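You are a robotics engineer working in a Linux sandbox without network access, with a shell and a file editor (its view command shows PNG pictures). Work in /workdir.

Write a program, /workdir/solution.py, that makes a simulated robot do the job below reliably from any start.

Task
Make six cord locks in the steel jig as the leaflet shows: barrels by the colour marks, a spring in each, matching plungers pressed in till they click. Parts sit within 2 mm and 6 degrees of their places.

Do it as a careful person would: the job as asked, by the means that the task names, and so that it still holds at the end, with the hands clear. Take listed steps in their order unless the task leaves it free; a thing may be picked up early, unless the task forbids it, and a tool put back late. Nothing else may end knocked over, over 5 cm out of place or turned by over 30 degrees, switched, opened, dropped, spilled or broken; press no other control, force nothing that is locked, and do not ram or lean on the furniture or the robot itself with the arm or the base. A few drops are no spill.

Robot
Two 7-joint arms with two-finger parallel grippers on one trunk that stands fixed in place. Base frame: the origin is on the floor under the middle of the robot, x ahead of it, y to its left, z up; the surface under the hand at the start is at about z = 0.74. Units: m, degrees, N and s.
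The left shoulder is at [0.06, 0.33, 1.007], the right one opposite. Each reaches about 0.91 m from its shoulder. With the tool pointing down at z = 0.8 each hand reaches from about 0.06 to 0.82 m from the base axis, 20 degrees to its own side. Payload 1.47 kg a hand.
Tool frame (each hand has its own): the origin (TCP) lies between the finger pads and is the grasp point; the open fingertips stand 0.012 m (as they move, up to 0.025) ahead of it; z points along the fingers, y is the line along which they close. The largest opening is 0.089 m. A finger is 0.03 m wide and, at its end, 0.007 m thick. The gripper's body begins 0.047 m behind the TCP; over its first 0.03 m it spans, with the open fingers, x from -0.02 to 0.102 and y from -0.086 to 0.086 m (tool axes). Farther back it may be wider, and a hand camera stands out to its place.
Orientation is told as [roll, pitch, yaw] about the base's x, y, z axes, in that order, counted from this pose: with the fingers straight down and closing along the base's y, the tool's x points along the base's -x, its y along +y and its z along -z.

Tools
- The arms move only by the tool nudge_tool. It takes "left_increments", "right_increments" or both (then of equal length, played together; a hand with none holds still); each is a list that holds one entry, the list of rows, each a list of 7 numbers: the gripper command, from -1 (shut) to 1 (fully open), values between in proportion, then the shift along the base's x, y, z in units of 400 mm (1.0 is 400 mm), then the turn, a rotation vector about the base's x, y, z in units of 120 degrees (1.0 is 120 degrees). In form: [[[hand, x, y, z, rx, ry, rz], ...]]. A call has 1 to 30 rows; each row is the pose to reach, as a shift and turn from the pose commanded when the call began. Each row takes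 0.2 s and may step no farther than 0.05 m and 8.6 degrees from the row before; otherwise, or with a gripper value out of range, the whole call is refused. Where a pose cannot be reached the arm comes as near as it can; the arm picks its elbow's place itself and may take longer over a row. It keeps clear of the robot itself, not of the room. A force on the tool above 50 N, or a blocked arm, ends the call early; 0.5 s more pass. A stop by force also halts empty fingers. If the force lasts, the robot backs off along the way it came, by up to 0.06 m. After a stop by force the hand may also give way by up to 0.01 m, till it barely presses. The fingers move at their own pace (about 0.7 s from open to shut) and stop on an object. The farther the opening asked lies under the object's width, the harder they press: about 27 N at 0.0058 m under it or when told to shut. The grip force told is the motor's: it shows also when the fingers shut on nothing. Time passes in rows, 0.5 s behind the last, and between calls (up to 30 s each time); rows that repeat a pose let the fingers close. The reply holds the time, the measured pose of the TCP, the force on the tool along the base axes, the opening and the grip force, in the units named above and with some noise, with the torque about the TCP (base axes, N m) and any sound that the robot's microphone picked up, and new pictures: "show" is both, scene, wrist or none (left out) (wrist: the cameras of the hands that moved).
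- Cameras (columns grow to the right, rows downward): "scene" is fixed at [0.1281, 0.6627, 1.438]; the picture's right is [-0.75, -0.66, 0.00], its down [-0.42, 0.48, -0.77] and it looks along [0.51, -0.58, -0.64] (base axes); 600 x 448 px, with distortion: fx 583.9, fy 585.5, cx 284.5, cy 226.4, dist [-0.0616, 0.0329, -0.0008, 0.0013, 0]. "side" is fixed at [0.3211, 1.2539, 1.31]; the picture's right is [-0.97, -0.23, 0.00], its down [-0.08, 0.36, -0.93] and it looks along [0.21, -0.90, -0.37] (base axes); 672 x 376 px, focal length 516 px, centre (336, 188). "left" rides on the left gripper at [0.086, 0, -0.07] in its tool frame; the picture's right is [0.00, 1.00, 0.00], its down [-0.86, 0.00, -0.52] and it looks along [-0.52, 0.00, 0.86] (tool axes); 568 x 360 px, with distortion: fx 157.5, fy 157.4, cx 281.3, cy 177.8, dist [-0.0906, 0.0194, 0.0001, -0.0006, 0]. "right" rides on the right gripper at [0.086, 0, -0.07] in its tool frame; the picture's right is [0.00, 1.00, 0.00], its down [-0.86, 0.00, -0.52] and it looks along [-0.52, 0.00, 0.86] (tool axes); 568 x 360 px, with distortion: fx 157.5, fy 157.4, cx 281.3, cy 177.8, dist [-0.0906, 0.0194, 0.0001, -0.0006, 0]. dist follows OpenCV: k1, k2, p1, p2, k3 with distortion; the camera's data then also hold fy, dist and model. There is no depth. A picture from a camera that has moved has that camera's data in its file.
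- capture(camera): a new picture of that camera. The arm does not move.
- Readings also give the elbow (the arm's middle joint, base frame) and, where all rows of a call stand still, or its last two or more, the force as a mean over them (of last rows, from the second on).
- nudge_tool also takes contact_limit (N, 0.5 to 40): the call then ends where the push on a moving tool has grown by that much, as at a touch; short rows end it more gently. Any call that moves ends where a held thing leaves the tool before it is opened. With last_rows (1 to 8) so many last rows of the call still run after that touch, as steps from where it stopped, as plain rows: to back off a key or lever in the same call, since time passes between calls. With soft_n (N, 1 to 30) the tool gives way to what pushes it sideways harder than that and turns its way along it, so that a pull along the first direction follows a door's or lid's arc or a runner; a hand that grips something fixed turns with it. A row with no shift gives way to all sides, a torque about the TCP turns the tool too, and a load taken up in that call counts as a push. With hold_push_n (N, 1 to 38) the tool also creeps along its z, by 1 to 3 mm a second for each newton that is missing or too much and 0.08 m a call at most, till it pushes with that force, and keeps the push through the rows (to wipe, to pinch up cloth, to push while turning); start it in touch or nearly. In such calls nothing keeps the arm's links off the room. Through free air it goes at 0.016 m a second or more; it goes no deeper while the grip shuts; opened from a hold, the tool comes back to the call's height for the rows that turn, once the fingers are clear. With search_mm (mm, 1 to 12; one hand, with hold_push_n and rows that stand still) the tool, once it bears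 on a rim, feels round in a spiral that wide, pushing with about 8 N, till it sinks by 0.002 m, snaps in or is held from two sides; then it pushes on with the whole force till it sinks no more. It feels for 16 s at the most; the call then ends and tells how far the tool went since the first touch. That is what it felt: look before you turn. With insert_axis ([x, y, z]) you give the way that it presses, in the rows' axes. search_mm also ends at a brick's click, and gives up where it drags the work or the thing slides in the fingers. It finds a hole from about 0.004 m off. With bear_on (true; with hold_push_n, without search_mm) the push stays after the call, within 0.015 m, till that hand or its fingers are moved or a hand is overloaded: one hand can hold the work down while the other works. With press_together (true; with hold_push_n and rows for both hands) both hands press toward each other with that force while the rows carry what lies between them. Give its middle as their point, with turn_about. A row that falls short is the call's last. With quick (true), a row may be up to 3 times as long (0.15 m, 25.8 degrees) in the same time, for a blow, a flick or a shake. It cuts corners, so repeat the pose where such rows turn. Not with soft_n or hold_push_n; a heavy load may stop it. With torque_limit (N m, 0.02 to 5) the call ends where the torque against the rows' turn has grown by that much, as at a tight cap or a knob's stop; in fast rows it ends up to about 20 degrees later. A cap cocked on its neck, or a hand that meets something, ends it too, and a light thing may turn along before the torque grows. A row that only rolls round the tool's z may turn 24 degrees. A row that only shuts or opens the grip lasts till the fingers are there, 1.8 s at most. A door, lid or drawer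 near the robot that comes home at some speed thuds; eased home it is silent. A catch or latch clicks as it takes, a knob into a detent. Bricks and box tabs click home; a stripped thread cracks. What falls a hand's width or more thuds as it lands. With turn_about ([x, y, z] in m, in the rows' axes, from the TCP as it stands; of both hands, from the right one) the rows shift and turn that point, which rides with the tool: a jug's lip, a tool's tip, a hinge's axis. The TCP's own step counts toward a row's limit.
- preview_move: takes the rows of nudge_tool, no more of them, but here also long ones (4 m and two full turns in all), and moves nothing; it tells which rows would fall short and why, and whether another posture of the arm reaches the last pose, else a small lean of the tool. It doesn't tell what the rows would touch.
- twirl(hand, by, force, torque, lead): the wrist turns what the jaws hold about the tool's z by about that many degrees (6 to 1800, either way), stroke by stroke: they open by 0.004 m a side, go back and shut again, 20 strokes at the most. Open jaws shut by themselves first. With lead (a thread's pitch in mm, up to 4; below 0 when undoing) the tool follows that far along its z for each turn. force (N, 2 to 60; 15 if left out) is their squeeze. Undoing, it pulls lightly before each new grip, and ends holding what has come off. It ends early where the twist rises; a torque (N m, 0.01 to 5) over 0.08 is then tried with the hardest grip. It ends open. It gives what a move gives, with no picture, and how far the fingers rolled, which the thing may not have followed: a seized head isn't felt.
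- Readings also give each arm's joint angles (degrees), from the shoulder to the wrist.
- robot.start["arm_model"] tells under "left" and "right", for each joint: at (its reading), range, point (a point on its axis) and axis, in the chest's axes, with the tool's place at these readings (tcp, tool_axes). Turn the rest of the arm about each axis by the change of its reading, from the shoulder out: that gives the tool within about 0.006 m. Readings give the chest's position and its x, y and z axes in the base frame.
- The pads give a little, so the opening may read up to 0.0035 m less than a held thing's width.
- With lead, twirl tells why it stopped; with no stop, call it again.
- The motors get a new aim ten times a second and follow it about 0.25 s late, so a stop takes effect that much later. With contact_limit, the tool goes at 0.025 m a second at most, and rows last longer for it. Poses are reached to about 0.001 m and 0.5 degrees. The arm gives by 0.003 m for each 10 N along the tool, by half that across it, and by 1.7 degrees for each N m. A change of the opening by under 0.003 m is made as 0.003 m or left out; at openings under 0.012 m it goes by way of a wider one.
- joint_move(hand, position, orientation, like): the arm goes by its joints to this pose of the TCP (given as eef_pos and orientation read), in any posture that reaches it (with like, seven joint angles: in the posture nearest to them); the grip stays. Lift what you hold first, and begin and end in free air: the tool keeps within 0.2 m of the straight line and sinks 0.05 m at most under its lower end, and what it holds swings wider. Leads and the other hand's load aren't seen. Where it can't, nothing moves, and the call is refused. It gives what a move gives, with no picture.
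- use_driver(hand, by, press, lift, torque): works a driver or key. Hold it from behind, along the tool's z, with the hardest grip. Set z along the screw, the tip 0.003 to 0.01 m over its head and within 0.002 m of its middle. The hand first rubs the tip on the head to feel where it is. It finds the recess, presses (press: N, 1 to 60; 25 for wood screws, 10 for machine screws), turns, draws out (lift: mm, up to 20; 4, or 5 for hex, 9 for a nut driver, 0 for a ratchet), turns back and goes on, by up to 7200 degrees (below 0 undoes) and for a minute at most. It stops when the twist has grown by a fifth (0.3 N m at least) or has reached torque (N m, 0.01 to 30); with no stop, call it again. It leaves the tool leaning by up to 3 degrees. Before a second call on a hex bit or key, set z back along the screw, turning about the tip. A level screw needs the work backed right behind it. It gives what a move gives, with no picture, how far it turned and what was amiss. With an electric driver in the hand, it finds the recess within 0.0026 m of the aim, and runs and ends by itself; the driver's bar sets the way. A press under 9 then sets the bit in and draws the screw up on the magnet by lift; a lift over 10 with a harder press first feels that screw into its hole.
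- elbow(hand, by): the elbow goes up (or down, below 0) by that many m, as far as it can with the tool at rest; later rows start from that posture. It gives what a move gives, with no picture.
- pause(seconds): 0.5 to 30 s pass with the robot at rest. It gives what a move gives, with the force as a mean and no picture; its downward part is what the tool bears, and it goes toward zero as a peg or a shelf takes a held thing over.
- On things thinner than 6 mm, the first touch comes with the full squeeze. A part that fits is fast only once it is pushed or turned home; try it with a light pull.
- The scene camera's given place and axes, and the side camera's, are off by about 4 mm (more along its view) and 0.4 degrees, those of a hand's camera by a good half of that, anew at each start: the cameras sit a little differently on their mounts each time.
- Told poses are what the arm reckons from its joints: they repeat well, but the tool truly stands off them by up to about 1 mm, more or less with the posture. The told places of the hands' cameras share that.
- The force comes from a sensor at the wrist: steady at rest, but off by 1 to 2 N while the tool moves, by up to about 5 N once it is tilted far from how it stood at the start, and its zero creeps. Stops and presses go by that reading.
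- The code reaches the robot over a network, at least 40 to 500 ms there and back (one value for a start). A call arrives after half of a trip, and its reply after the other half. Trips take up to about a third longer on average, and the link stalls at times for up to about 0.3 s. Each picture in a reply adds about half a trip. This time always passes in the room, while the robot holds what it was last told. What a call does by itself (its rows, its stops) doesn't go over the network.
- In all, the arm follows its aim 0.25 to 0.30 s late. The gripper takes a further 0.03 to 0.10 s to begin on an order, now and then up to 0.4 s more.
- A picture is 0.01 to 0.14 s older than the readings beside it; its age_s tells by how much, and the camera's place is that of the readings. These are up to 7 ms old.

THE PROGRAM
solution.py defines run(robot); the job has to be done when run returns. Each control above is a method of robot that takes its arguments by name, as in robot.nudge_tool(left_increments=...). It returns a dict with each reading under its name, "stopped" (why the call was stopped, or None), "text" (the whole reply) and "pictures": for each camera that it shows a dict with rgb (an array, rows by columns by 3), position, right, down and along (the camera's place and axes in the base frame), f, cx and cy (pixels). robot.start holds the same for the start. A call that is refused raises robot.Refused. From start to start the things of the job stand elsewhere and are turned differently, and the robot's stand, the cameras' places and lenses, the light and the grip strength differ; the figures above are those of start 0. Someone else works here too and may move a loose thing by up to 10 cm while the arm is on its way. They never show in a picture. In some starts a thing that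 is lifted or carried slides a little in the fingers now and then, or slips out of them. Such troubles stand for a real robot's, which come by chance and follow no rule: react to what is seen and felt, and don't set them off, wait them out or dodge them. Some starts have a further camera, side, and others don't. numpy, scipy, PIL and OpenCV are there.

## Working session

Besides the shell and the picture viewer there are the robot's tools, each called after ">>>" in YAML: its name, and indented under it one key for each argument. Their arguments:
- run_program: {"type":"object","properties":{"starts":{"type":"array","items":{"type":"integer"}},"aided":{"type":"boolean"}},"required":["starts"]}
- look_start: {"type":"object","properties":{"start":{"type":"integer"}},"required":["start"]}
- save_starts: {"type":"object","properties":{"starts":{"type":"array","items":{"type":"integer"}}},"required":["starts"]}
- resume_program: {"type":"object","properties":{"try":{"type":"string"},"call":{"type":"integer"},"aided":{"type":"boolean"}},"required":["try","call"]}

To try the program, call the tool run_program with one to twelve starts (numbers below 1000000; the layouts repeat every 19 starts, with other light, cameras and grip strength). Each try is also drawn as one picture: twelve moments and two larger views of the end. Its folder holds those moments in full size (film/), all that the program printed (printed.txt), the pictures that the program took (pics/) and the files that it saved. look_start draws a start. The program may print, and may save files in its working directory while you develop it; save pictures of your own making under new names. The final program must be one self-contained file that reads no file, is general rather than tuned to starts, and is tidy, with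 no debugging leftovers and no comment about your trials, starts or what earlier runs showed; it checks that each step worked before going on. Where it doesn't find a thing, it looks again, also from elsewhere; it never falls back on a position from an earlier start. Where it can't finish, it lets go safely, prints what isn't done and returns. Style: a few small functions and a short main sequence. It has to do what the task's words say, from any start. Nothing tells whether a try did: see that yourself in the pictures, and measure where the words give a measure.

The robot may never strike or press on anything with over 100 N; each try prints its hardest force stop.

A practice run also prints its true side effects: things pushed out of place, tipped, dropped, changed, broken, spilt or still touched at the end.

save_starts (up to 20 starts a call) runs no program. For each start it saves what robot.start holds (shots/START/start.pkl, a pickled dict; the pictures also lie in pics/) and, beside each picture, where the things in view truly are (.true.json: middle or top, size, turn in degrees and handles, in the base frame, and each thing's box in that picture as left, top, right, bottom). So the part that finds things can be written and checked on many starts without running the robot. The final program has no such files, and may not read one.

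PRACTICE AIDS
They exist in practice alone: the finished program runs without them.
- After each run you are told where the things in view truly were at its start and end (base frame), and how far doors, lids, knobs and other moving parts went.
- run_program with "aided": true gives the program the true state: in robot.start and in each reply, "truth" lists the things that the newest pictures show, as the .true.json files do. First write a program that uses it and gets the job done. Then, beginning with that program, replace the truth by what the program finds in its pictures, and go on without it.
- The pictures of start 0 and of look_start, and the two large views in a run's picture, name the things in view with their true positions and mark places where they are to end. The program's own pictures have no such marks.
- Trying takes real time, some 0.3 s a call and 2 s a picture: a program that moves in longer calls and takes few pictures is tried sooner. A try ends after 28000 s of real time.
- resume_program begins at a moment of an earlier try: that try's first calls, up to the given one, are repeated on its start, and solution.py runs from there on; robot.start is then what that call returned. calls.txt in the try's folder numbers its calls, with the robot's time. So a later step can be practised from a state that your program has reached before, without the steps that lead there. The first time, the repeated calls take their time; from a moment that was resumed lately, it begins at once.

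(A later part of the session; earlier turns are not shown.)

```bash
cd /workdir && ls && wc -l src/* && cat build.sh && cat src/a_shapes.py src/b_view.py
```

```text
__pycache__
build.sh
geo.py
lg.sh
lib0.py
lib1.py
pics
runs
shots
solution.py
src
start0
tmp
v.py
  167 src/a_shapes.py
  192 src/b_view.py
  217 src/c_scene.py
   92 src/d_arm.py
  113 src/e_plan.py
  290 src/f_job.py
   61 src/z_debug.py
 1132 total
#!/bin/bash
cd /workdir
if [ "$1" = final ]; then cat src/[a-y]_*.py > solution.py; else cat src/[a-z]_*.py > solution.py; fi
python3 -m py_compile solution.py && wc -l solution.py
"""Make six flat cord locks in the steel jig: barrels, then springs, then plungers.

The hand cameras find everything by fitting outlines of known shapes. A part
that lies on its side, or that no single grip can bring to its place, is first
set down on a clear spot between the arms. Lengths are in m, angles in degrees.
"""
from copy import copy
from dataclasses import dataclass, replace
from functools import lru_cache
from itertools import product

import cv2
import numpy as np
from scipy.ndimage import binary_fill_holes
from scipy.spatial.transform import Rotation

MM = 0.001
UP = np.array([0.0, 0.0, 1.0])
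TABLE = 0.74
BOARD_TOP, SLOT_FLOOR = TABLE + 14 * MM, TABLE + 7 * MM
JIG_TOP, POCKET_FLOOR = TABLE + 20 * MM, TABLE + 10 * MM
BARREL_TOP = POCKET_FLOOR + 30 * MM
OTHER, GREEN, RED, YELLOW, BLUE, DARK, PALE, WIRE = range(8)
COLOURS = {RED: "red", YELLOW: "yellow", BLUE: "blue"}


# ---------------------------------------------------------------- poses and shapes

def turn(axis, degrees):
    c, s = np.cos(np.radians(degrees)), np.sin(np.radians(degrees))
    return np.roll([[1, 0, 0], [0, c, -s], [0, s, c]], "xyz".index(axis), (0, 1))


def frame(axes=np.eye(3), origin=(0, 0, 0)):
    pose = np.eye(4)
    pose[:3, :3], pose[:3, 3] = axes, origin
    return pose


def apply(pose, points):
    return np.asarray(points) @ pose[:3, :3].T + pose[:3, 3]


def shifted(pose, shift):
    return frame(pose[:3, :3], pose[:3, 3] + shift)


def bearing(vector):
    return np.degrees(np.arctan2(vector[1], vector[0]))


def apart(a, b):
    """Distance between two points as seen from above."""
    return np.hypot(a[0] - b[0], a[1] - b[1])


def box(xs, ys, zs):
    return np.array(list(product(xs, ys, zs)), float) * MM


def lattice(xs, ys, zs, pitch):
    return box(*(np.linspace(low, high, int(abs(high - low) / pitch) + 2) for low, high in (xs, ys, zs)))


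def prism(length, width, heights, radius, centre=(0, 0)):
    """Corner points of an upright prism with rounded edges; sizes in mm."""
    arc = np.radians([0, 22.5, 45, 67.5, 90])
    corner = np.c_[length / 2 + radius * (np.cos(arc) - 1), width / 2 + radius * (np.sin(arc) - 1)]
    ring = np.vstack([corner * sign for sign in product((1, -1), repeat=2)]) + centre
    return np.vstack([np.c_[ring, np.full(len(ring), z)] for z in heights]) * MM


def cord_holes(half_width, height):
    disc = prism(6, 6, [0], 3)[:, [0, 2, 1]]
    return [(disc + (0, side * half_width * MM, height * MM), np.array([0, side, 0])) for side in (1, -1)]


@dataclass(eq=False)
class Kind:
    name: str
    solids: list     # convex pieces about the middle: x is the long way, z is up
    openings: list   # dark patches, each with its outward direction
    rests: list      # the ways it can lie on a level surface, upright first
    grip: float      # the height over its middle at which it is pinched
    depth: float     # how far below that the fingers may reach
    lean: float      # set down leaning by this much, it still rights itself
    seat: float      # the height of its middle when it is let go in the jig

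    @property
    def points(self):
        return np.vstack(self.solids)


BARREL = Kind("barrel", [prism(26, 18, (-15, 15), 5)], [(prism(19, 11, [15], 2), UP)] + cord_holes(9, 6),
              [np.eye(3), turn("x", 90), turn("y", 90), turn("x", 180)], 7 * MM, 9 * MM, 8, BARREL_TOP - 15 * MM)
SPRING = Kind("spring", [prism(10, 10, (-9, 9), 5)], [],
              [np.eye(3), turn("x", 90)], 4.5 * MM, 5 * MM, 10, BARREL_TOP + 2.5 * MM)
PLUNGER = Kind("plunger", [prism(26, 18, (5, 14), 5), prism(18, 10, (-14, 5), 2)], cord_holes(5, -8),
               [np.eye(3), turn("x", 79), turn("y", 79), turn("x", 180)], 9.5 * MM, 9 * MM, 0, BARREL_TOP + 6 * MM)
STAGES = [BARREL, SPRING, PLUNGER]
JIG = prism(276, 62, (-20, 0), 4)
POCKETS = np.array([(44 * i - 110, 6, 0) for i in range(6)]) * MM
MARKS = [prism(23, 11.5, [0], 3, (44 * i - 110, -19)) for i in range(6)]
BOARD_SIZE = (146 * MM, 200 * MM)
CAMERA = np.array([86, 0, -70]) * MM
BODY = np.vstack([lattice((15, 104), (-28, 28), (-90, -47), 15), lattice((-42, 42), (-42, 42), (-200, -77), 22)])


@dataclass(eq=False)
class Part:
    kind: Kind
    colour: int
    pose: np.ndarray
    surface: float = TABLE   # the level below which it can't be seen
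    quality: float = 1.0     # how well it matches the pictures, from 0 to 1

    @property
    def place(self):
        return self.pose[:3, 3]

    @property
    def upright(self):
        return self.pose[2, 2] > 0.96

    @property
    def model(self):
        return [(solid, self.colour) for solid in self.kind.solids]

    @property
    def solids(self):
        return [np.maximum(apply(self.pose, solid), (-9, -9, self.surface)) for solid in self.kind.solids]


def resting(kind, axes, place, floor):
    """The pose of a part that is turned so and touches a level floor."""
    return frame(axes, (place[0], place[1], floor - (kind.points @ axes[2]).min()))


def reach_of_tips(width):
    """How far the fingertips stand ahead of the TCP: they swing on 55 mm links."""
    return (np.sqrt(55 ** 2 - (width / MM / 2 - 8.9) ** 2) - 30.5) * MM


@lru_cache(64)
def fingers(width):
    """Boxes round the fingers and their links, in the tool's frame."""
    gap, tip = width / MM / 2, reach_of_tips(width) / MM
    pieces = []
    for side in (1, -1):
        pieces += [lattice((-15, 15), (side * gap, side * (gap + 7)), (tip - 17, tip), 4),
                   lattice((-15, 15), (side * gap, side * (gap + 11)), (tip - 40, tip - 17), 7),
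                   np.vstack([lattice((-19, 19), (side * gap, side * (gap + 28)), (tip - 60, tip - 42), 12),
                              lattice((-19, 19), (side * 10, side * (gap + 46)), (tip - 78, -60), 12)])]
    return pieces


def tool_pose(aim):
    """An aim is x, y, z, the heading of the camera's side, and the fingers' tilt toward that heading."""
    return frame(turn("z", aim[3]) @ turn("y", -aim[4]) @ np.diag([1, -1, -1]), aim[:3])


def raised(aim, height):
    return aim + (0, 0, height, 0, 0)


def wrapped(angle, period=360):
    return (angle + period / 2) % period - period / 2


# ---------------------------------------------------------------- pictures

def chroma(rgb):
    """Red and blue against green, as logarithms that don't change with brightness."""
    level = np.log(rgb + 4)
    return level[..., 0] - level[..., 1], level[..., 2] - level[..., 1]


def balanced(rgb):
    """Take out cast and exposure: roughly by the white gripper, then by the green table."""
    rgb = rgb.astype(np.float32)
    rough = rgb[:200] / np.median(rgb[320:350, 250:310], (0, 1)) * 150
    red, blue = chroma(rough)
    table = rgb[:200][(abs(red + 0.15) < 0.08) & (abs(blue + 0.04) < 0.12) & (rgb[:200, :, 1] > 50)]
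    seen = np.median(table, 0) if len(table) > 2000 else np.median(rgb[320:350, 250:310], (0, 1)) * (0.86, 1, 0.96)
    return (rgb * np.array([139, 160, 139]) / seen).astype(np.float32)


def labelled(rgb, hand):
    """Each pixel's colour class."""
    red, blue = chroma(cv2.GaussianBlur(rgb, (0, 0), 0.6))
    hue, strength = np.degrees(np.arctan2(blue + 0.05, red)), np.hypot(red, blue + 0.05)
    red, blue = chroma(cv2.GaussianBlur(rgb, (0, 0), 1.0))
    green, level = -(red + blue) / 2, cv2.GaussianBlur(rgb[..., 1], (0, 0), 0.6)
    label = np.select([(strength > 0.35) & (abs(hue + 5) < 25),
                       (strength > 0.45) & (abs(hue + 86) < 10),
                       (strength > 0.30) & (abs(hue - 133) < 25),
                       (green > 0.085) & (green < 0.26) & (abs(red - blue) < 0.17) & (level > 45),
                       (strength < 0.3) & (level < 95), strength < 0.2],
                      [RED, YELLOW, BLUE, GREEN, DARK, PALE], OTHER).astype(np.uint8)
    for colour in COLOURS:
        label[binary_fill_holes(label == colour) & np.isin(label, (OTHER, DARK))] = colour
    label[wiry(rgb, np.where(strength > 0.28, 0, green)) & ~grown(strength > 0.28, 2) & ~hand] = WIRE
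    return label


def wiry(rgb, green):
    """Small patches that are greyer and darker than the table, or lighter than the black board, round them."""
    def peaks(kind, radius):
        return cv2.GaussianBlur(cv2.morphologyEx(level, kind, disc(radius)), (0, 0), 1.1)

    level, green = np.log(cv2.GaussianBlur(rgb.mean(2), (0, 0), 0.6) + 4), green.clip(0, 0.16)
    table = cv2.morphologyEx(green, cv2.MORPH_CLOSE, disc(10))
    greyer = cv2.GaussianBlur(table - green, (0, 0), 0.8) / 0.028 + peaks(cv2.MORPH_BLACKHAT, 5) / 0.35 > 1
    lighter = (peaks(cv2.MORPH_TOPHAT, 3) > 0.08) & (cv2.morphologyEx(level, cv2.MORPH_OPEN, disc(8)) < np.log(110))
    return binary_fill_holes(cv2.morphologyEx(np.uint8(np.where(table > 0.1, greyer, lighter)), cv2.MORPH_CLOSE, disc(1)))


def disc(radius):
    return cv2.getStructuringElement(cv2.MORPH_ELLIPSE, (2 * int(round(radius)) + 1,) * 2)


def grown(mask, radius):
    return cv2.dilate(mask.astype(np.uint8), disc(radius)) > 0


def fill(canvas, corners, value=1):
    hull = cv2.convexHull(np.int32(np.clip(corners, -4000, 4000) * 16))
    cv2.fillConvexPoly(canvas, hull, value, cv2.LINE_8, 4)
    return canvas


def sample(image, pixels, how=cv2.INTER_LINEAR):
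    flat = np.float32(pixels).reshape(-1, pixels.shape[-2], 2)
    values = cv2.remap(image, flat[..., 0], flat[..., 1], how)
    return values.reshape(pixels.shape[:-1] + image.shape[2:])


class View:
    """A hand camera's picture, with each pixel's colour class and the camera's pose."""

    def __init__(self, picture, tool, width, mount):
        axes = np.column_stack([picture["right"], picture["down"], picture["along"]])
        self.tool, self.pose = tool, frame(axes, picture["position"]) @ mount
        self.focal = np.array([picture["f"], picture.get("fy", picture["f"])])
        self.centre = np.array([picture["cx"], picture["cy"]])
        self.dist = np.asarray(picture.get("dist", np.zeros(5)), float)
        self.rgb = balanced(picture["rgb"])
        hand = grown(self.covered([apply(tool, piece) for piece in fingers(width)]), 1)
        hand[285:] = True
        self.label, self.open = labelled(self.rgb, hand), np.uint8(~hand)

    @property
    def eye(self):
        return self.pose[:3, 3]

    def project(self, points):
        x, y, z = np.moveaxis((points - self.eye) @ self.pose[:3, :3], -1, 0)
        x, y = x / np.maximum(z, 0.005), y / np.maximum(z, 0.005)
        k1, k2, p1, p2, k3 = self.dist
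        r2 = np.minimum(x * x + y * y, 9)
        radial = 1 + r2 * (k1 + r2 * (k2 + r2 * k3))
        return np.stack([x * radial + 2 * p1 * x * y + p2 * (r2 + 2 * x * x),
                         y * radial + 2 * p2 * x * y + p1 * (r2 + 2 * y * y)], -1) * self.focal + self.centre

    def ground(self, pixel, height):
        """The point at this height that the pixel shows."""
        plain = cv2.undistortPoints(np.float64([[(pixel - self.centre) / self.focal]]), np.eye(3), self.dist)
        ray = self.pose[:3, :3] @ np.append(plain[0, 0], 1)
        return self.eye + ray * (height - self.eye[2]) / min(ray[2], -0.01)

    def covered(self, solids):
        mask = np.zeros(self.rgb.shape[:2], np.uint8)
        for solid in solids:
            fill(mask, self.project(solid))
        return mask > 0

    def read(self, points):
        """The colour class at each point, and whether the picture shows the point."""
        pixels = self.project(points)
        return sample(self.label, pixels, cv2.INTER_NEAREST), sample(self.open, pixels, cv2.INTER_NEAREST) > 0

    def slant(self, point):
        """How far from straight down the camera looks at the point."""
        return np.degrees(np.arctan2(apart(point, self.eye), self.eye[2] - point[2]))

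    def scale(self, point):
        return self.focal[0] / ((point - self.eye) @ self.pose[:3, 2])


# ---------------------------------------------------------------- fitting outlines

def rim(view, solid, pose):
    """Points along a convex piece's outline, and the outward direction at each in the picture."""
    pixels = view.project(apply(pose, solid))
    order = cv2.convexHull(np.float32(pixels), returnPoints=False).ravel()
    order = np.append(order, order[0])
    sides = np.diff(pixels[order], axis=0)
    lengths = np.hypot(*sides.T) + 1e-9
    ends = np.append(0, np.cumsum(lengths))
    steps = np.linspace(0, ends[-1], int(np.clip(ends[-1] / 1.5, 8, 300)), endpoint=False)
    points = np.column_stack([np.interp(steps, ends, solid[order, k]) for k in range(3)])
    along = (sides / lengths[:, None])[np.searchsorted(ends, steps, "right") - 1]
    return points, along[:, ::-1] * (1, -1)


def edges(view, model, pose, reach):
    """Outline points, their directions and where the picture has each edge, within reach pixels."""
    found, steps = [], np.linspace(-reach, reach, 13)
    for solid, colour in model:
        points, normals = rim(view, solid, pose)
        pixels = view.project(apply(pose, points))
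        probes = pixels[:, None] + normals[:, None] * steps[:, None]
        colours, labels = sample(view.rgb, probes), sample(view.label, probes, cv2.INTER_NEAREST)
        inside, outside = colours[:, :2].mean(1), colours[:, -2:].mean(1)
        contrast = ((inside - outside) ** 2).sum(1) + 1e-6
        share = ((colours - outside[:, None]) * (inside - outside)[:, None]).sum(2) / contrast[:, None]
        offset = (share.clip(0, 1).mean(1) - 0.5) * 13 * (steps[1] - steps[0])
        good = (labels[:, 0] == colour) & (labels[:, -1] != colour) & (contrast > 20 ** 2)
        good &= sample(view.open, probes, cv2.INTER_NEAREST).all(1)
        found.append(np.c_[points, normals, (pixels * normals).sum(1) + offset][good])
    return np.vstack(found)


def moved(pose, change):
    return frame(Rotation.from_rotvec(change[3:], degrees=True).as_matrix() @ pose[:3, :3], pose[:3, 3] + change[:3] * MM)


def refine(views, model, pose, give, reaches=(4, 3, 2.5, 2.5)):
    """Move a model till its outline meets the edges in the views; also count the edge points that agree.

    give says how freely it may shift (mm) and turn about x, y and z.
    """
    change, misses = np.zeros(6), np.zeros(0)
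    for reach in reaches:
        seen = [(view, edges(view, model, moved(pose, change), reach)) for view in views]

        def misfit(trial):
            now = moved(pose, trial)
            return np.concatenate([(view.project(apply(now, e[:, :3])) * e[:, 3:5]).sum(1) - e[:, 5] for view, e in seen])

        start, first = change, misfit(change)
        slope = np.column_stack([(misfit(start + 0.01 * unit) - first) / 0.01 for unit in np.eye(6)])
        misses, prior = first, np.diag(1 / np.square(give))
        for _ in range(4):
            weighted = slope.T / (1 + (5 * misses / reach) ** 2)
            change = start - np.linalg.solve(weighted @ slope + prior, weighted @ first + prior @ start)
            misses = first + slope @ (change - start)
    return moved(pose, change), int((abs(misses) < 0.7).sum())


def mount_error(views, width):
    """How the camera sits on the hand against its told place, from the outlines of the fingertips."""
    hand, tip, gap = np.linalg.inv(views[0].pose) @ views[0].tool, reach_of_tips(width) / MM - 1, width / MM / 2
    model = [(apply(hand, box((-15, 15), (side * gap, side * (gap + 7.3)), (tip - 16, tip))), DARK) for side in (1, -1)]
    plain = [copy(view) for view in views]
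    for view in plain:
        view.pose, view.open = np.eye(4), np.ones_like(view.open)
        view.label = np.uint8(np.where(view.rgb.max(2) < 95, DARK, OTHER))
    return np.linalg.inv(refine(plain, model, np.eye(4), (2.5, 2.5, 2.5, 0.25, 0.25, 0.25), (8, 5, 3, 2.5, 2.5))[0])
```

```bash
cd /workdir && cat src/c_scene.py src/d_arm.py
```

```text
# ---------------------------------------------------------------- the table as seen from above

CELL, CORNER, CELLS = 2 * MM, np.array([0.1, -0.66]), (480, 740)
CELL_GRID = np.stack(np.indices(CELLS)[::-1], -1)


def cell_of(points):
    """Map pixels (column, row) of points; rows run along x."""
    return ((np.asarray(points)[..., :2] - CORNER) / CELL)[..., ::-1]


def point_of(cells, height):
    places = np.asarray(cells)[..., ::-1] * CELL + CORNER
    return np.concatenate([places, np.full(places.shape[:-1] + (1,), height)], -1)


def lookup(chart, points):
    cells = np.rint(cell_of(points)).astype(int)
    return chart[cells[..., 1].clip(0, CELLS[0] - 1), cells[..., 0].clip(0, CELLS[1] - 1)]


def footprint(solid):
    return fill(np.zeros(CELLS, np.uint8), cell_of(solid)) > 0


def fused(views, height, hidden=()):
    """For each cell at this height, the share of the views that show each colour class there."""
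    points = point_of(CELL_GRID, height).astype(np.float32)
    votes = np.zeros(CELLS + (8,), np.float32)
    for view in views:
        steep = (view.eye[2] - height) / np.linalg.norm(points - view.eye, axis=2)
        near = np.nonzero(steep > 0.5)
        pixels = np.rint(view.project(points[near])).astype(int)
        shown = np.pad(view.open & ~grown(view.covered(hidden), 3), 1)
        columns, rows = (pixels + 1).clip(0, np.array(shown.shape[::-1]) - 1).T
        votes[near + (np.pad(view.label, 1)[rows, columns],)] += shown[rows, columns] * steep[near] ** 4
    return votes / (votes.sum(2, keepdims=True) + 1e-6)


def patches(mask, smallest, largest, height):
    """The middles of the patches whose area, in square mm, lies between the two."""
    _, _, stats, middles = cv2.connectedComponentsWithStats(np.uint8(mask))
    areas = stats[1:, cv2.CC_STAT_AREA] * (CELL / MM) ** 2
    return point_of(middles[1:][(areas >= smallest) & (areas <= largest)], height)


def find_jig(views):
    """The jig's pose and the colours of its marks: six coloured patches in a row on a pale bar."""
    share = fused(views, JIG_TOP)
    colours = share[..., list(COLOURS)]
    marks = np.array([mark.mean(0) for mark in MARKS])
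    steel = box(range(-132, 133, 44), (-19, 6, 24), [0])
    beside = np.vstack([box(range(-110, 111, 44), (-45, 45), [0]), box((-152, 152), (-20, 20), [0])])
    tests = [(colours.max(2), marks, 1), (share[..., PALE] + share[..., WIRE], steel, 1), (share[..., PALE], beside, -1)]
    seeds = patches(colours.max(2) > 0.5, 100, 600, JIG_TOP)
    best, pose = 1.2, None
    for yaw in np.arange(0, 360, 1.5) if len(seeds) else ():
        axes = turn("z", yaw)
        origins = (seeds[:, None] - marks @ axes.T).reshape(-1, 1, 3)
        scores = sum(sign * lookup(chart, origins + spots @ axes.T).mean(1) for chart, spots, sign in tests)
        if scores.max() > best:
            best, pose = scores.max(), frame(axes, origins[scores.argmax(), 0])
    if pose is None:
        return None
    return Jig(pose, [list(COLOURS)[lookup(colours, apply(pose, mark * 0.5 + mark.mean(0) * 0.5)).sum(0).argmax()]
                      for mark in MARKS]).seen_in(views, (6, 4, 3, 2.5))


@dataclass(eq=False)
class Jig:
    pose: np.ndarray
    colours: list

    def seen_in(self, views, reaches=(4, 3, 2.5, 2.5)):
        """The jig as these views show it, or None if its marks aren't where they were."""
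        pose, agreed = refine(views, list(zip(MARKS, self.colours)), self.pose, (8, 8, 1.5, 0.2, 0.2, 4), reaches)
        level = frame(turn("z", bearing(pose[:, 0])), (*pose[:2, 3], JIG_TOP))
        return Jig(level, self.colours) if agreed > 40 else None

    def pocket(self, index):
        return apply(self.pose, POCKETS[index])


def find_board(views):
    """The black board as a list of one solid, or of none."""
    dark = binary_fill_holes(fused(views, BOARD_TOP)[..., DARK] > 0.5)
    outlines = cv2.findContours(opened(dark, disc(4)), cv2.RETR_EXTERNAL, cv2.CHAIN_APPROX_SIMPLE)[0]
    for outline in outlines:
        rectangle = cv2.minAreaRect(outline)
        if np.allclose(np.sort(rectangle[1]) * CELL, BOARD_SIZE, rtol=0.15):
            return [np.vstack([point_of(cv2.boxPoints(rectangle), height) for height in (TABLE, BOARD_TOP)])]
    return []


def opened(mask, shape):
    return cv2.morphologyEx(cv2.morphologyEx(np.uint8(mask), cv2.MORPH_CLOSE, disc(1)), cv2.MORPH_OPEN, shape)


def clutter(views, known):
    """Heights of whatever else stands on the table: low things, and leaflets that lean back."""
    share = fused(views, TABLE + 5 * MM, known)
    taken = opened((share.sum(2) > 0.5) & (share[..., GREEN] < 0.2), disc(2))
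    pale = taken & (share[..., PALE] + share[..., WIRE] > 0.4) & (point_of(CELL_GRID, 0)[..., 0] > 0.71)
    ramp = np.cumsum(np.maximum.accumulate(opened(pale, np.ones((5, 25)))), 0) * CELL * 1.9
    return np.float32(TABLE + np.where(ramp > 0, np.minimum(ramp + 3 * MM, 0.3), taken * 34 * MM))


# ---------------------------------------------------------------- telling parts

PATCH = 45


class Patch:
    """What a view shows round a point, flattened onto the level of that point at 1 mm a pixel."""

    def __init__(self, view, point, colour):
        self.eye, self.point = view.eye, point
        steps = np.arange(-PATCH, PATCH + 1) * MM
        points = point + np.stack([*np.meshgrid(steps, steps), np.zeros((len(steps),) * 2)], -1)
        pixels = view.project(points)
        self.shown = sample(view.open, pixels, cv2.INTER_NEAREST).astype(np.float32)
        self.colour = sample(np.float32(view.label == colour), pixels) * self.shown
        rivals = sample(np.float32(np.isin(view.label, [c for c in COLOURS if c != colour])), pixels)
        self.evidence = 2 * self.colour - self.shown * (1 - 0.7 * rivals)
        self.level = np.log(sample(view.rgb.max(2), pixels) + 10)

    def drawn(self, solids):
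        canvas = np.zeros(self.shown.shape, np.uint8)
        for solid in solids:
            flat = self.eye + (solid - self.eye) * ((self.point[2] - self.eye[2]) / (solid[:, 2:] - self.eye[2]))
            flat = (flat - self.point)[:, :2] / MM + PATCH
            fill(canvas, flat - 0.4 * np.sign(flat - flat.mean(0)))
        return canvas

    def overlap(self, part):
        """Areas that the part's outline and its colour have in common, and that they cover together."""
        drawn = self.drawn(part.solids)
        return (self.colour * drawn).sum(), (np.maximum(self.colour, drawn * self.shown) * grown(drawn, 5)).sum()

    def darkness(self, part):
        """How much darker than the rest of it the part is where it should have openings."""
        holes = [apply(part.pose, hole) for hole, outward in part.kind.openings
                 if (self.eye - part.place) @ (part.pose[:3, :3] @ outward) > 0.03]
        weights = self.drawn(part.solids) * self.colour + 1e-9
        return ((np.average(self.level, weights=weights) - self.level) * self.drawn(holes) * self.shown).sum()


def guesses(colour, point, floors):
    """Every way in which a part of this colour can rest at the point."""
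    for kind, floor in product([SPRING] if colour == WIRE else [BARREL, PLUNGER], floors):
        surface = {SLOT_FLOOR: BOARD_TOP, POCKET_FLOOR: JIG_TOP}.get(floor, floor)
        if surface > floor and (kind is BARREL) != (floor == POCKET_FLOOR):
            continue
        for rest in kind.rests[:1] if surface > floor else kind.rests:
            standing = abs(rest[2, 2]) > 0.9
            period = (15 if standing else 180) if kind is SPRING else (180 if standing else 360)
            for yaw in range(0, period, 15):
                yield Part(kind, colour, resting(kind, turn("z", yaw) @ rest, point, floor), surface)


def identify(views, colour, point, floors, search=10):
    """The part that best explains the colour near a point; None if no view shows the point."""
    views = sorted((view for view in views if view.slant(point) < 58 and view.read(point[None])[1]),
                   key=lambda view: view.slant(point))[:3]
    flats = [Patch(view, np.append(point[:2], TABLE + 15 * MM), colour) for view in views]
    scored = []
    for part in guesses(colour, point, floors) if flats else ():
        fit = sum(cv2.matchTemplate(flat.evidence, np.float32(flat.drawn(part.solids)[search:-search, search:-search]),
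                                    cv2.TM_CCORR) for flat in flats)
        _, score, _, shift = cv2.minMaxLoc(fit)
        scored.append((score, replace(part, pose=shifted(part.pose, np.append(np.subtract(shift, search), 0) * MM))))
    if not scored:
        return None
    scored.sort(key=lambda entry: -entry[0])
    part = max(scored[:20], key=lambda entry: entry[0] + sum(flat.darkness(entry[1]) for flat in flats))[1]
    if colour != WIRE:
        part.pose = refine(views, part.model, part.pose, (3, 3, 0.3, 0.1, 0.1, 8), (3, 2.5, 2.5))[0]
    common, together = np.sum([flat.overlap(part) for flat in flats], 0)
    return replace(part, quality=common / (together + 1))


def convincing(part):
    return part is not None and part.quality > (0.5 if part.kind is SPRING else 0.75)


def find_parts(views, colours, floors_at, hidden, barred):
    """The loose parts of these colours that the views show outside the barred cells, the surest first."""
    shares = [(height, fused(views, height, hidden)) for height in (TABLE + 16 * MM, TABLE + 6 * MM, TABLE + 28 * MM)]
    found, parts = [], []
    for colour, (height, share) in product(colours, shares):
        least, most, level = (20, 500, 0.5) if colour == WIRE else (100, 2500, 0.6)
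        for point in patches(share[..., colour] > level, least, most, height):
            if not lookup(barred, point) and all(apart(part.place, point) > 5 * MM for part in found):
                found += filter(convincing, [identify(views, colour, point, floors_at(point))])
    for part in sorted(found, key=lambda part: -part.quality):
        if all(apart(part.place, other.place) > (11 if part.kind is SPRING else 17) * MM for other in parts):
            parts.append(part)
    return parts


def contents(view, pose, colour):
    """What a view from above shows in the pocket with this pose: 0 nothing, 1 barrel, 2 with spring, 3 with plunger."""
    def brightness(points):
        return sample(view.rgb.mean(2), view.project(apply(pose, points))).mean(-1)

    wall, bore = prism(22, 14, [20], 3), box((-6, -3, 0, 3, 6), (-2, 0, 2), [20])
    if (view.read(apply(pose, wall))[0] == colour).mean() < 0.7:
        return 0
    if (view.read(apply(pose, bore))[0] == colour).all() and brightness(bore) > 0.85 * brightness(wall):
        return 3
    angles = np.radians(np.add.outer((0, 180), range(-50, 51, 10))).ravel()
    arcs = np.c_[np.cos(angles), np.sin(angles), 0 * angles] * MM
    middles = lattice((-3, 3), (-1.5, 1.5), (10, 10), 0.5)[::2, None]
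    inside, ring, outside = (brightness(middles + radius * arcs) for radius in (2, 4.3, 6.6))
    return 2 if (ring - np.maximum(inside, outside)).max() > 9 else 1


# ---------------------------------------------------------------- the arms

OPEN, CRUISE = 0.0888, 0.856


class Trouble(Exception):
    """A step did not go as planned."""


class Arm:
    def __init__(self, robot, side):
        self.robot, self.side, self.sign = robot, side, 1 if side == "left" else -1
        self.shoulder = np.array([0.06, 0.33 * self.sign, 1.007])
        self.home = np.array([0.38, 0.47 * self.sign, 0.96, 0, 0])
        self.aim, self.opening, self.mount, self.load = self.home, OPEN, np.eye(4), None
        self.reply = robot.joint_move(hand=side, position=self.home[:3].tolist(), orientation=[0, 0, 180],
                                      like=[0, 10, 0, 110, 0, 80, 0])

    @property
    def tool(self):
        turned = Rotation.from_euler("xyz", self.reply[self.side + "_orientation"], degrees=True).as_matrix()
        return frame(turned @ np.diag([-1, 1, -1]), self.reply[self.side + "_eef_pos"])

    @property
    def width(self):
        return self.reply[self.side + "_width"]

    @property
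    def held(self):
        """The part in the fingers, where it now is."""
        return replace(self.load, pose=self.tool @ self.load.pose)

    def unwound(self, aim):
        """The same aim, with its heading counted from the arm's outward direction."""
        outward = bearing(aim[:3] - self.shoulder)
        return np.array([*aim[:3], outward + wrapped(aim[3] - outward), aim[4]])

    def strain(self, aim):
        """How awkward an aim is for the arm; infinite if it is beyond it."""
        along = tool_pose(aim)[:3, 2]
        wrist = aim[:3] - 0.2468 * along - self.shoulder
        stretch = np.hypot(wrist @ along, np.linalg.norm(np.cross(wrist, along)) - 0.076)
        twist, across = abs(wrapped(aim[3] - bearing(aim[:3] - self.shoulder))), -self.sign * aim[1]
        if not 0.2 < stretch < 0.636 or twist > 135 or across > 0.25 or not -31 <= aim[4] <= 61:
            return np.inf
        return abs(aim[4]) / 20 + (twist / 100) ** 2 + max(stretch - 0.6, 0) / 0.025 + max(across, 0) / 0.1

    def send(self, shifts, turns, **options):
        grip = np.full((len(shifts), 1), self.opening / OPEN * 2 - 1)
        rows = np.hstack([grip, shifts / 0.4, turns / 120]).tolist()
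        self.reply = self.robot.nudge_tool(**{self.side + "_increments": [rows]}, **options)
        place = self.tool[:3, 3]
        self.aim = np.append(place + (self.aim[:3] + shifts[-1] - place).clip(-0.0006, 0.0006), self.aim[3:])

    def go(self, *aims):
        """Move through these aims in straight lines."""
        steps = [self.aim]
        for aim in aims:
            way = aim - steps[-1]
            count = np.ceil(max(np.linalg.norm(way[:3]) / 0.04, abs(way[3:]).sum() / 7, 1e-3))
            steps += list(np.linspace(steps[-1], aim, int(count) + 1)[1:])
        for batch in np.array_split(steps[1:] + steps[-1:], len(steps) // 22 + 1):
            turns = Rotation.from_matrix([tool_pose(aim)[:3, :3] @ self.tool[:3, :3].T for aim in batch])
            self.send(batch[:, :3] - self.aim[:3], turns.as_rotvec(degrees=True))
            axis = self.tool[:3, 0]
            self.aim[3:] = batch[-1, 3] + wrapped(bearing(axis) - batch[-1, 3]), np.degrees(np.arcsin(axis[2]))
            if self.reply["stopped"]:
                raise Trouble("the move was stopped: " + self.reply["stopped"])
        if np.linalg.norm(self.aim[:3] - aims[-1][:3]) > 0.004:
            raise Trouble("the hand fell short of its aim")

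    def rise(self, height):
        """Go straight up by so much, as the hand stands."""
        shifts = np.linspace(0, height, int(height / 0.02) + 2)[1:, None] * UP
        self.send(shifts, 0 * shifts)

    def lower(self, height, force, pace):
        """Go straight down to this height, or till the hand meets this force; how far above it the hand ends."""
        depth = self.aim[2] - height
        shifts = np.linspace(0, -depth, int(np.clip(depth / pace + 2, 2, 30)))[1:, None] * UP
        self.send(shifts, 0 * shifts, contact_limit=force)
        return self.aim[2] - height

    def grip(self, opening):
        self.opening = opening
        self.send(np.zeros((3, 3)), np.zeros((3, 3)))

    def look(self):
        picture = self.robot.capture(camera=self.side)["pictures"][self.side]
        return View(picture, self.tool, self.width, self.mount)
```

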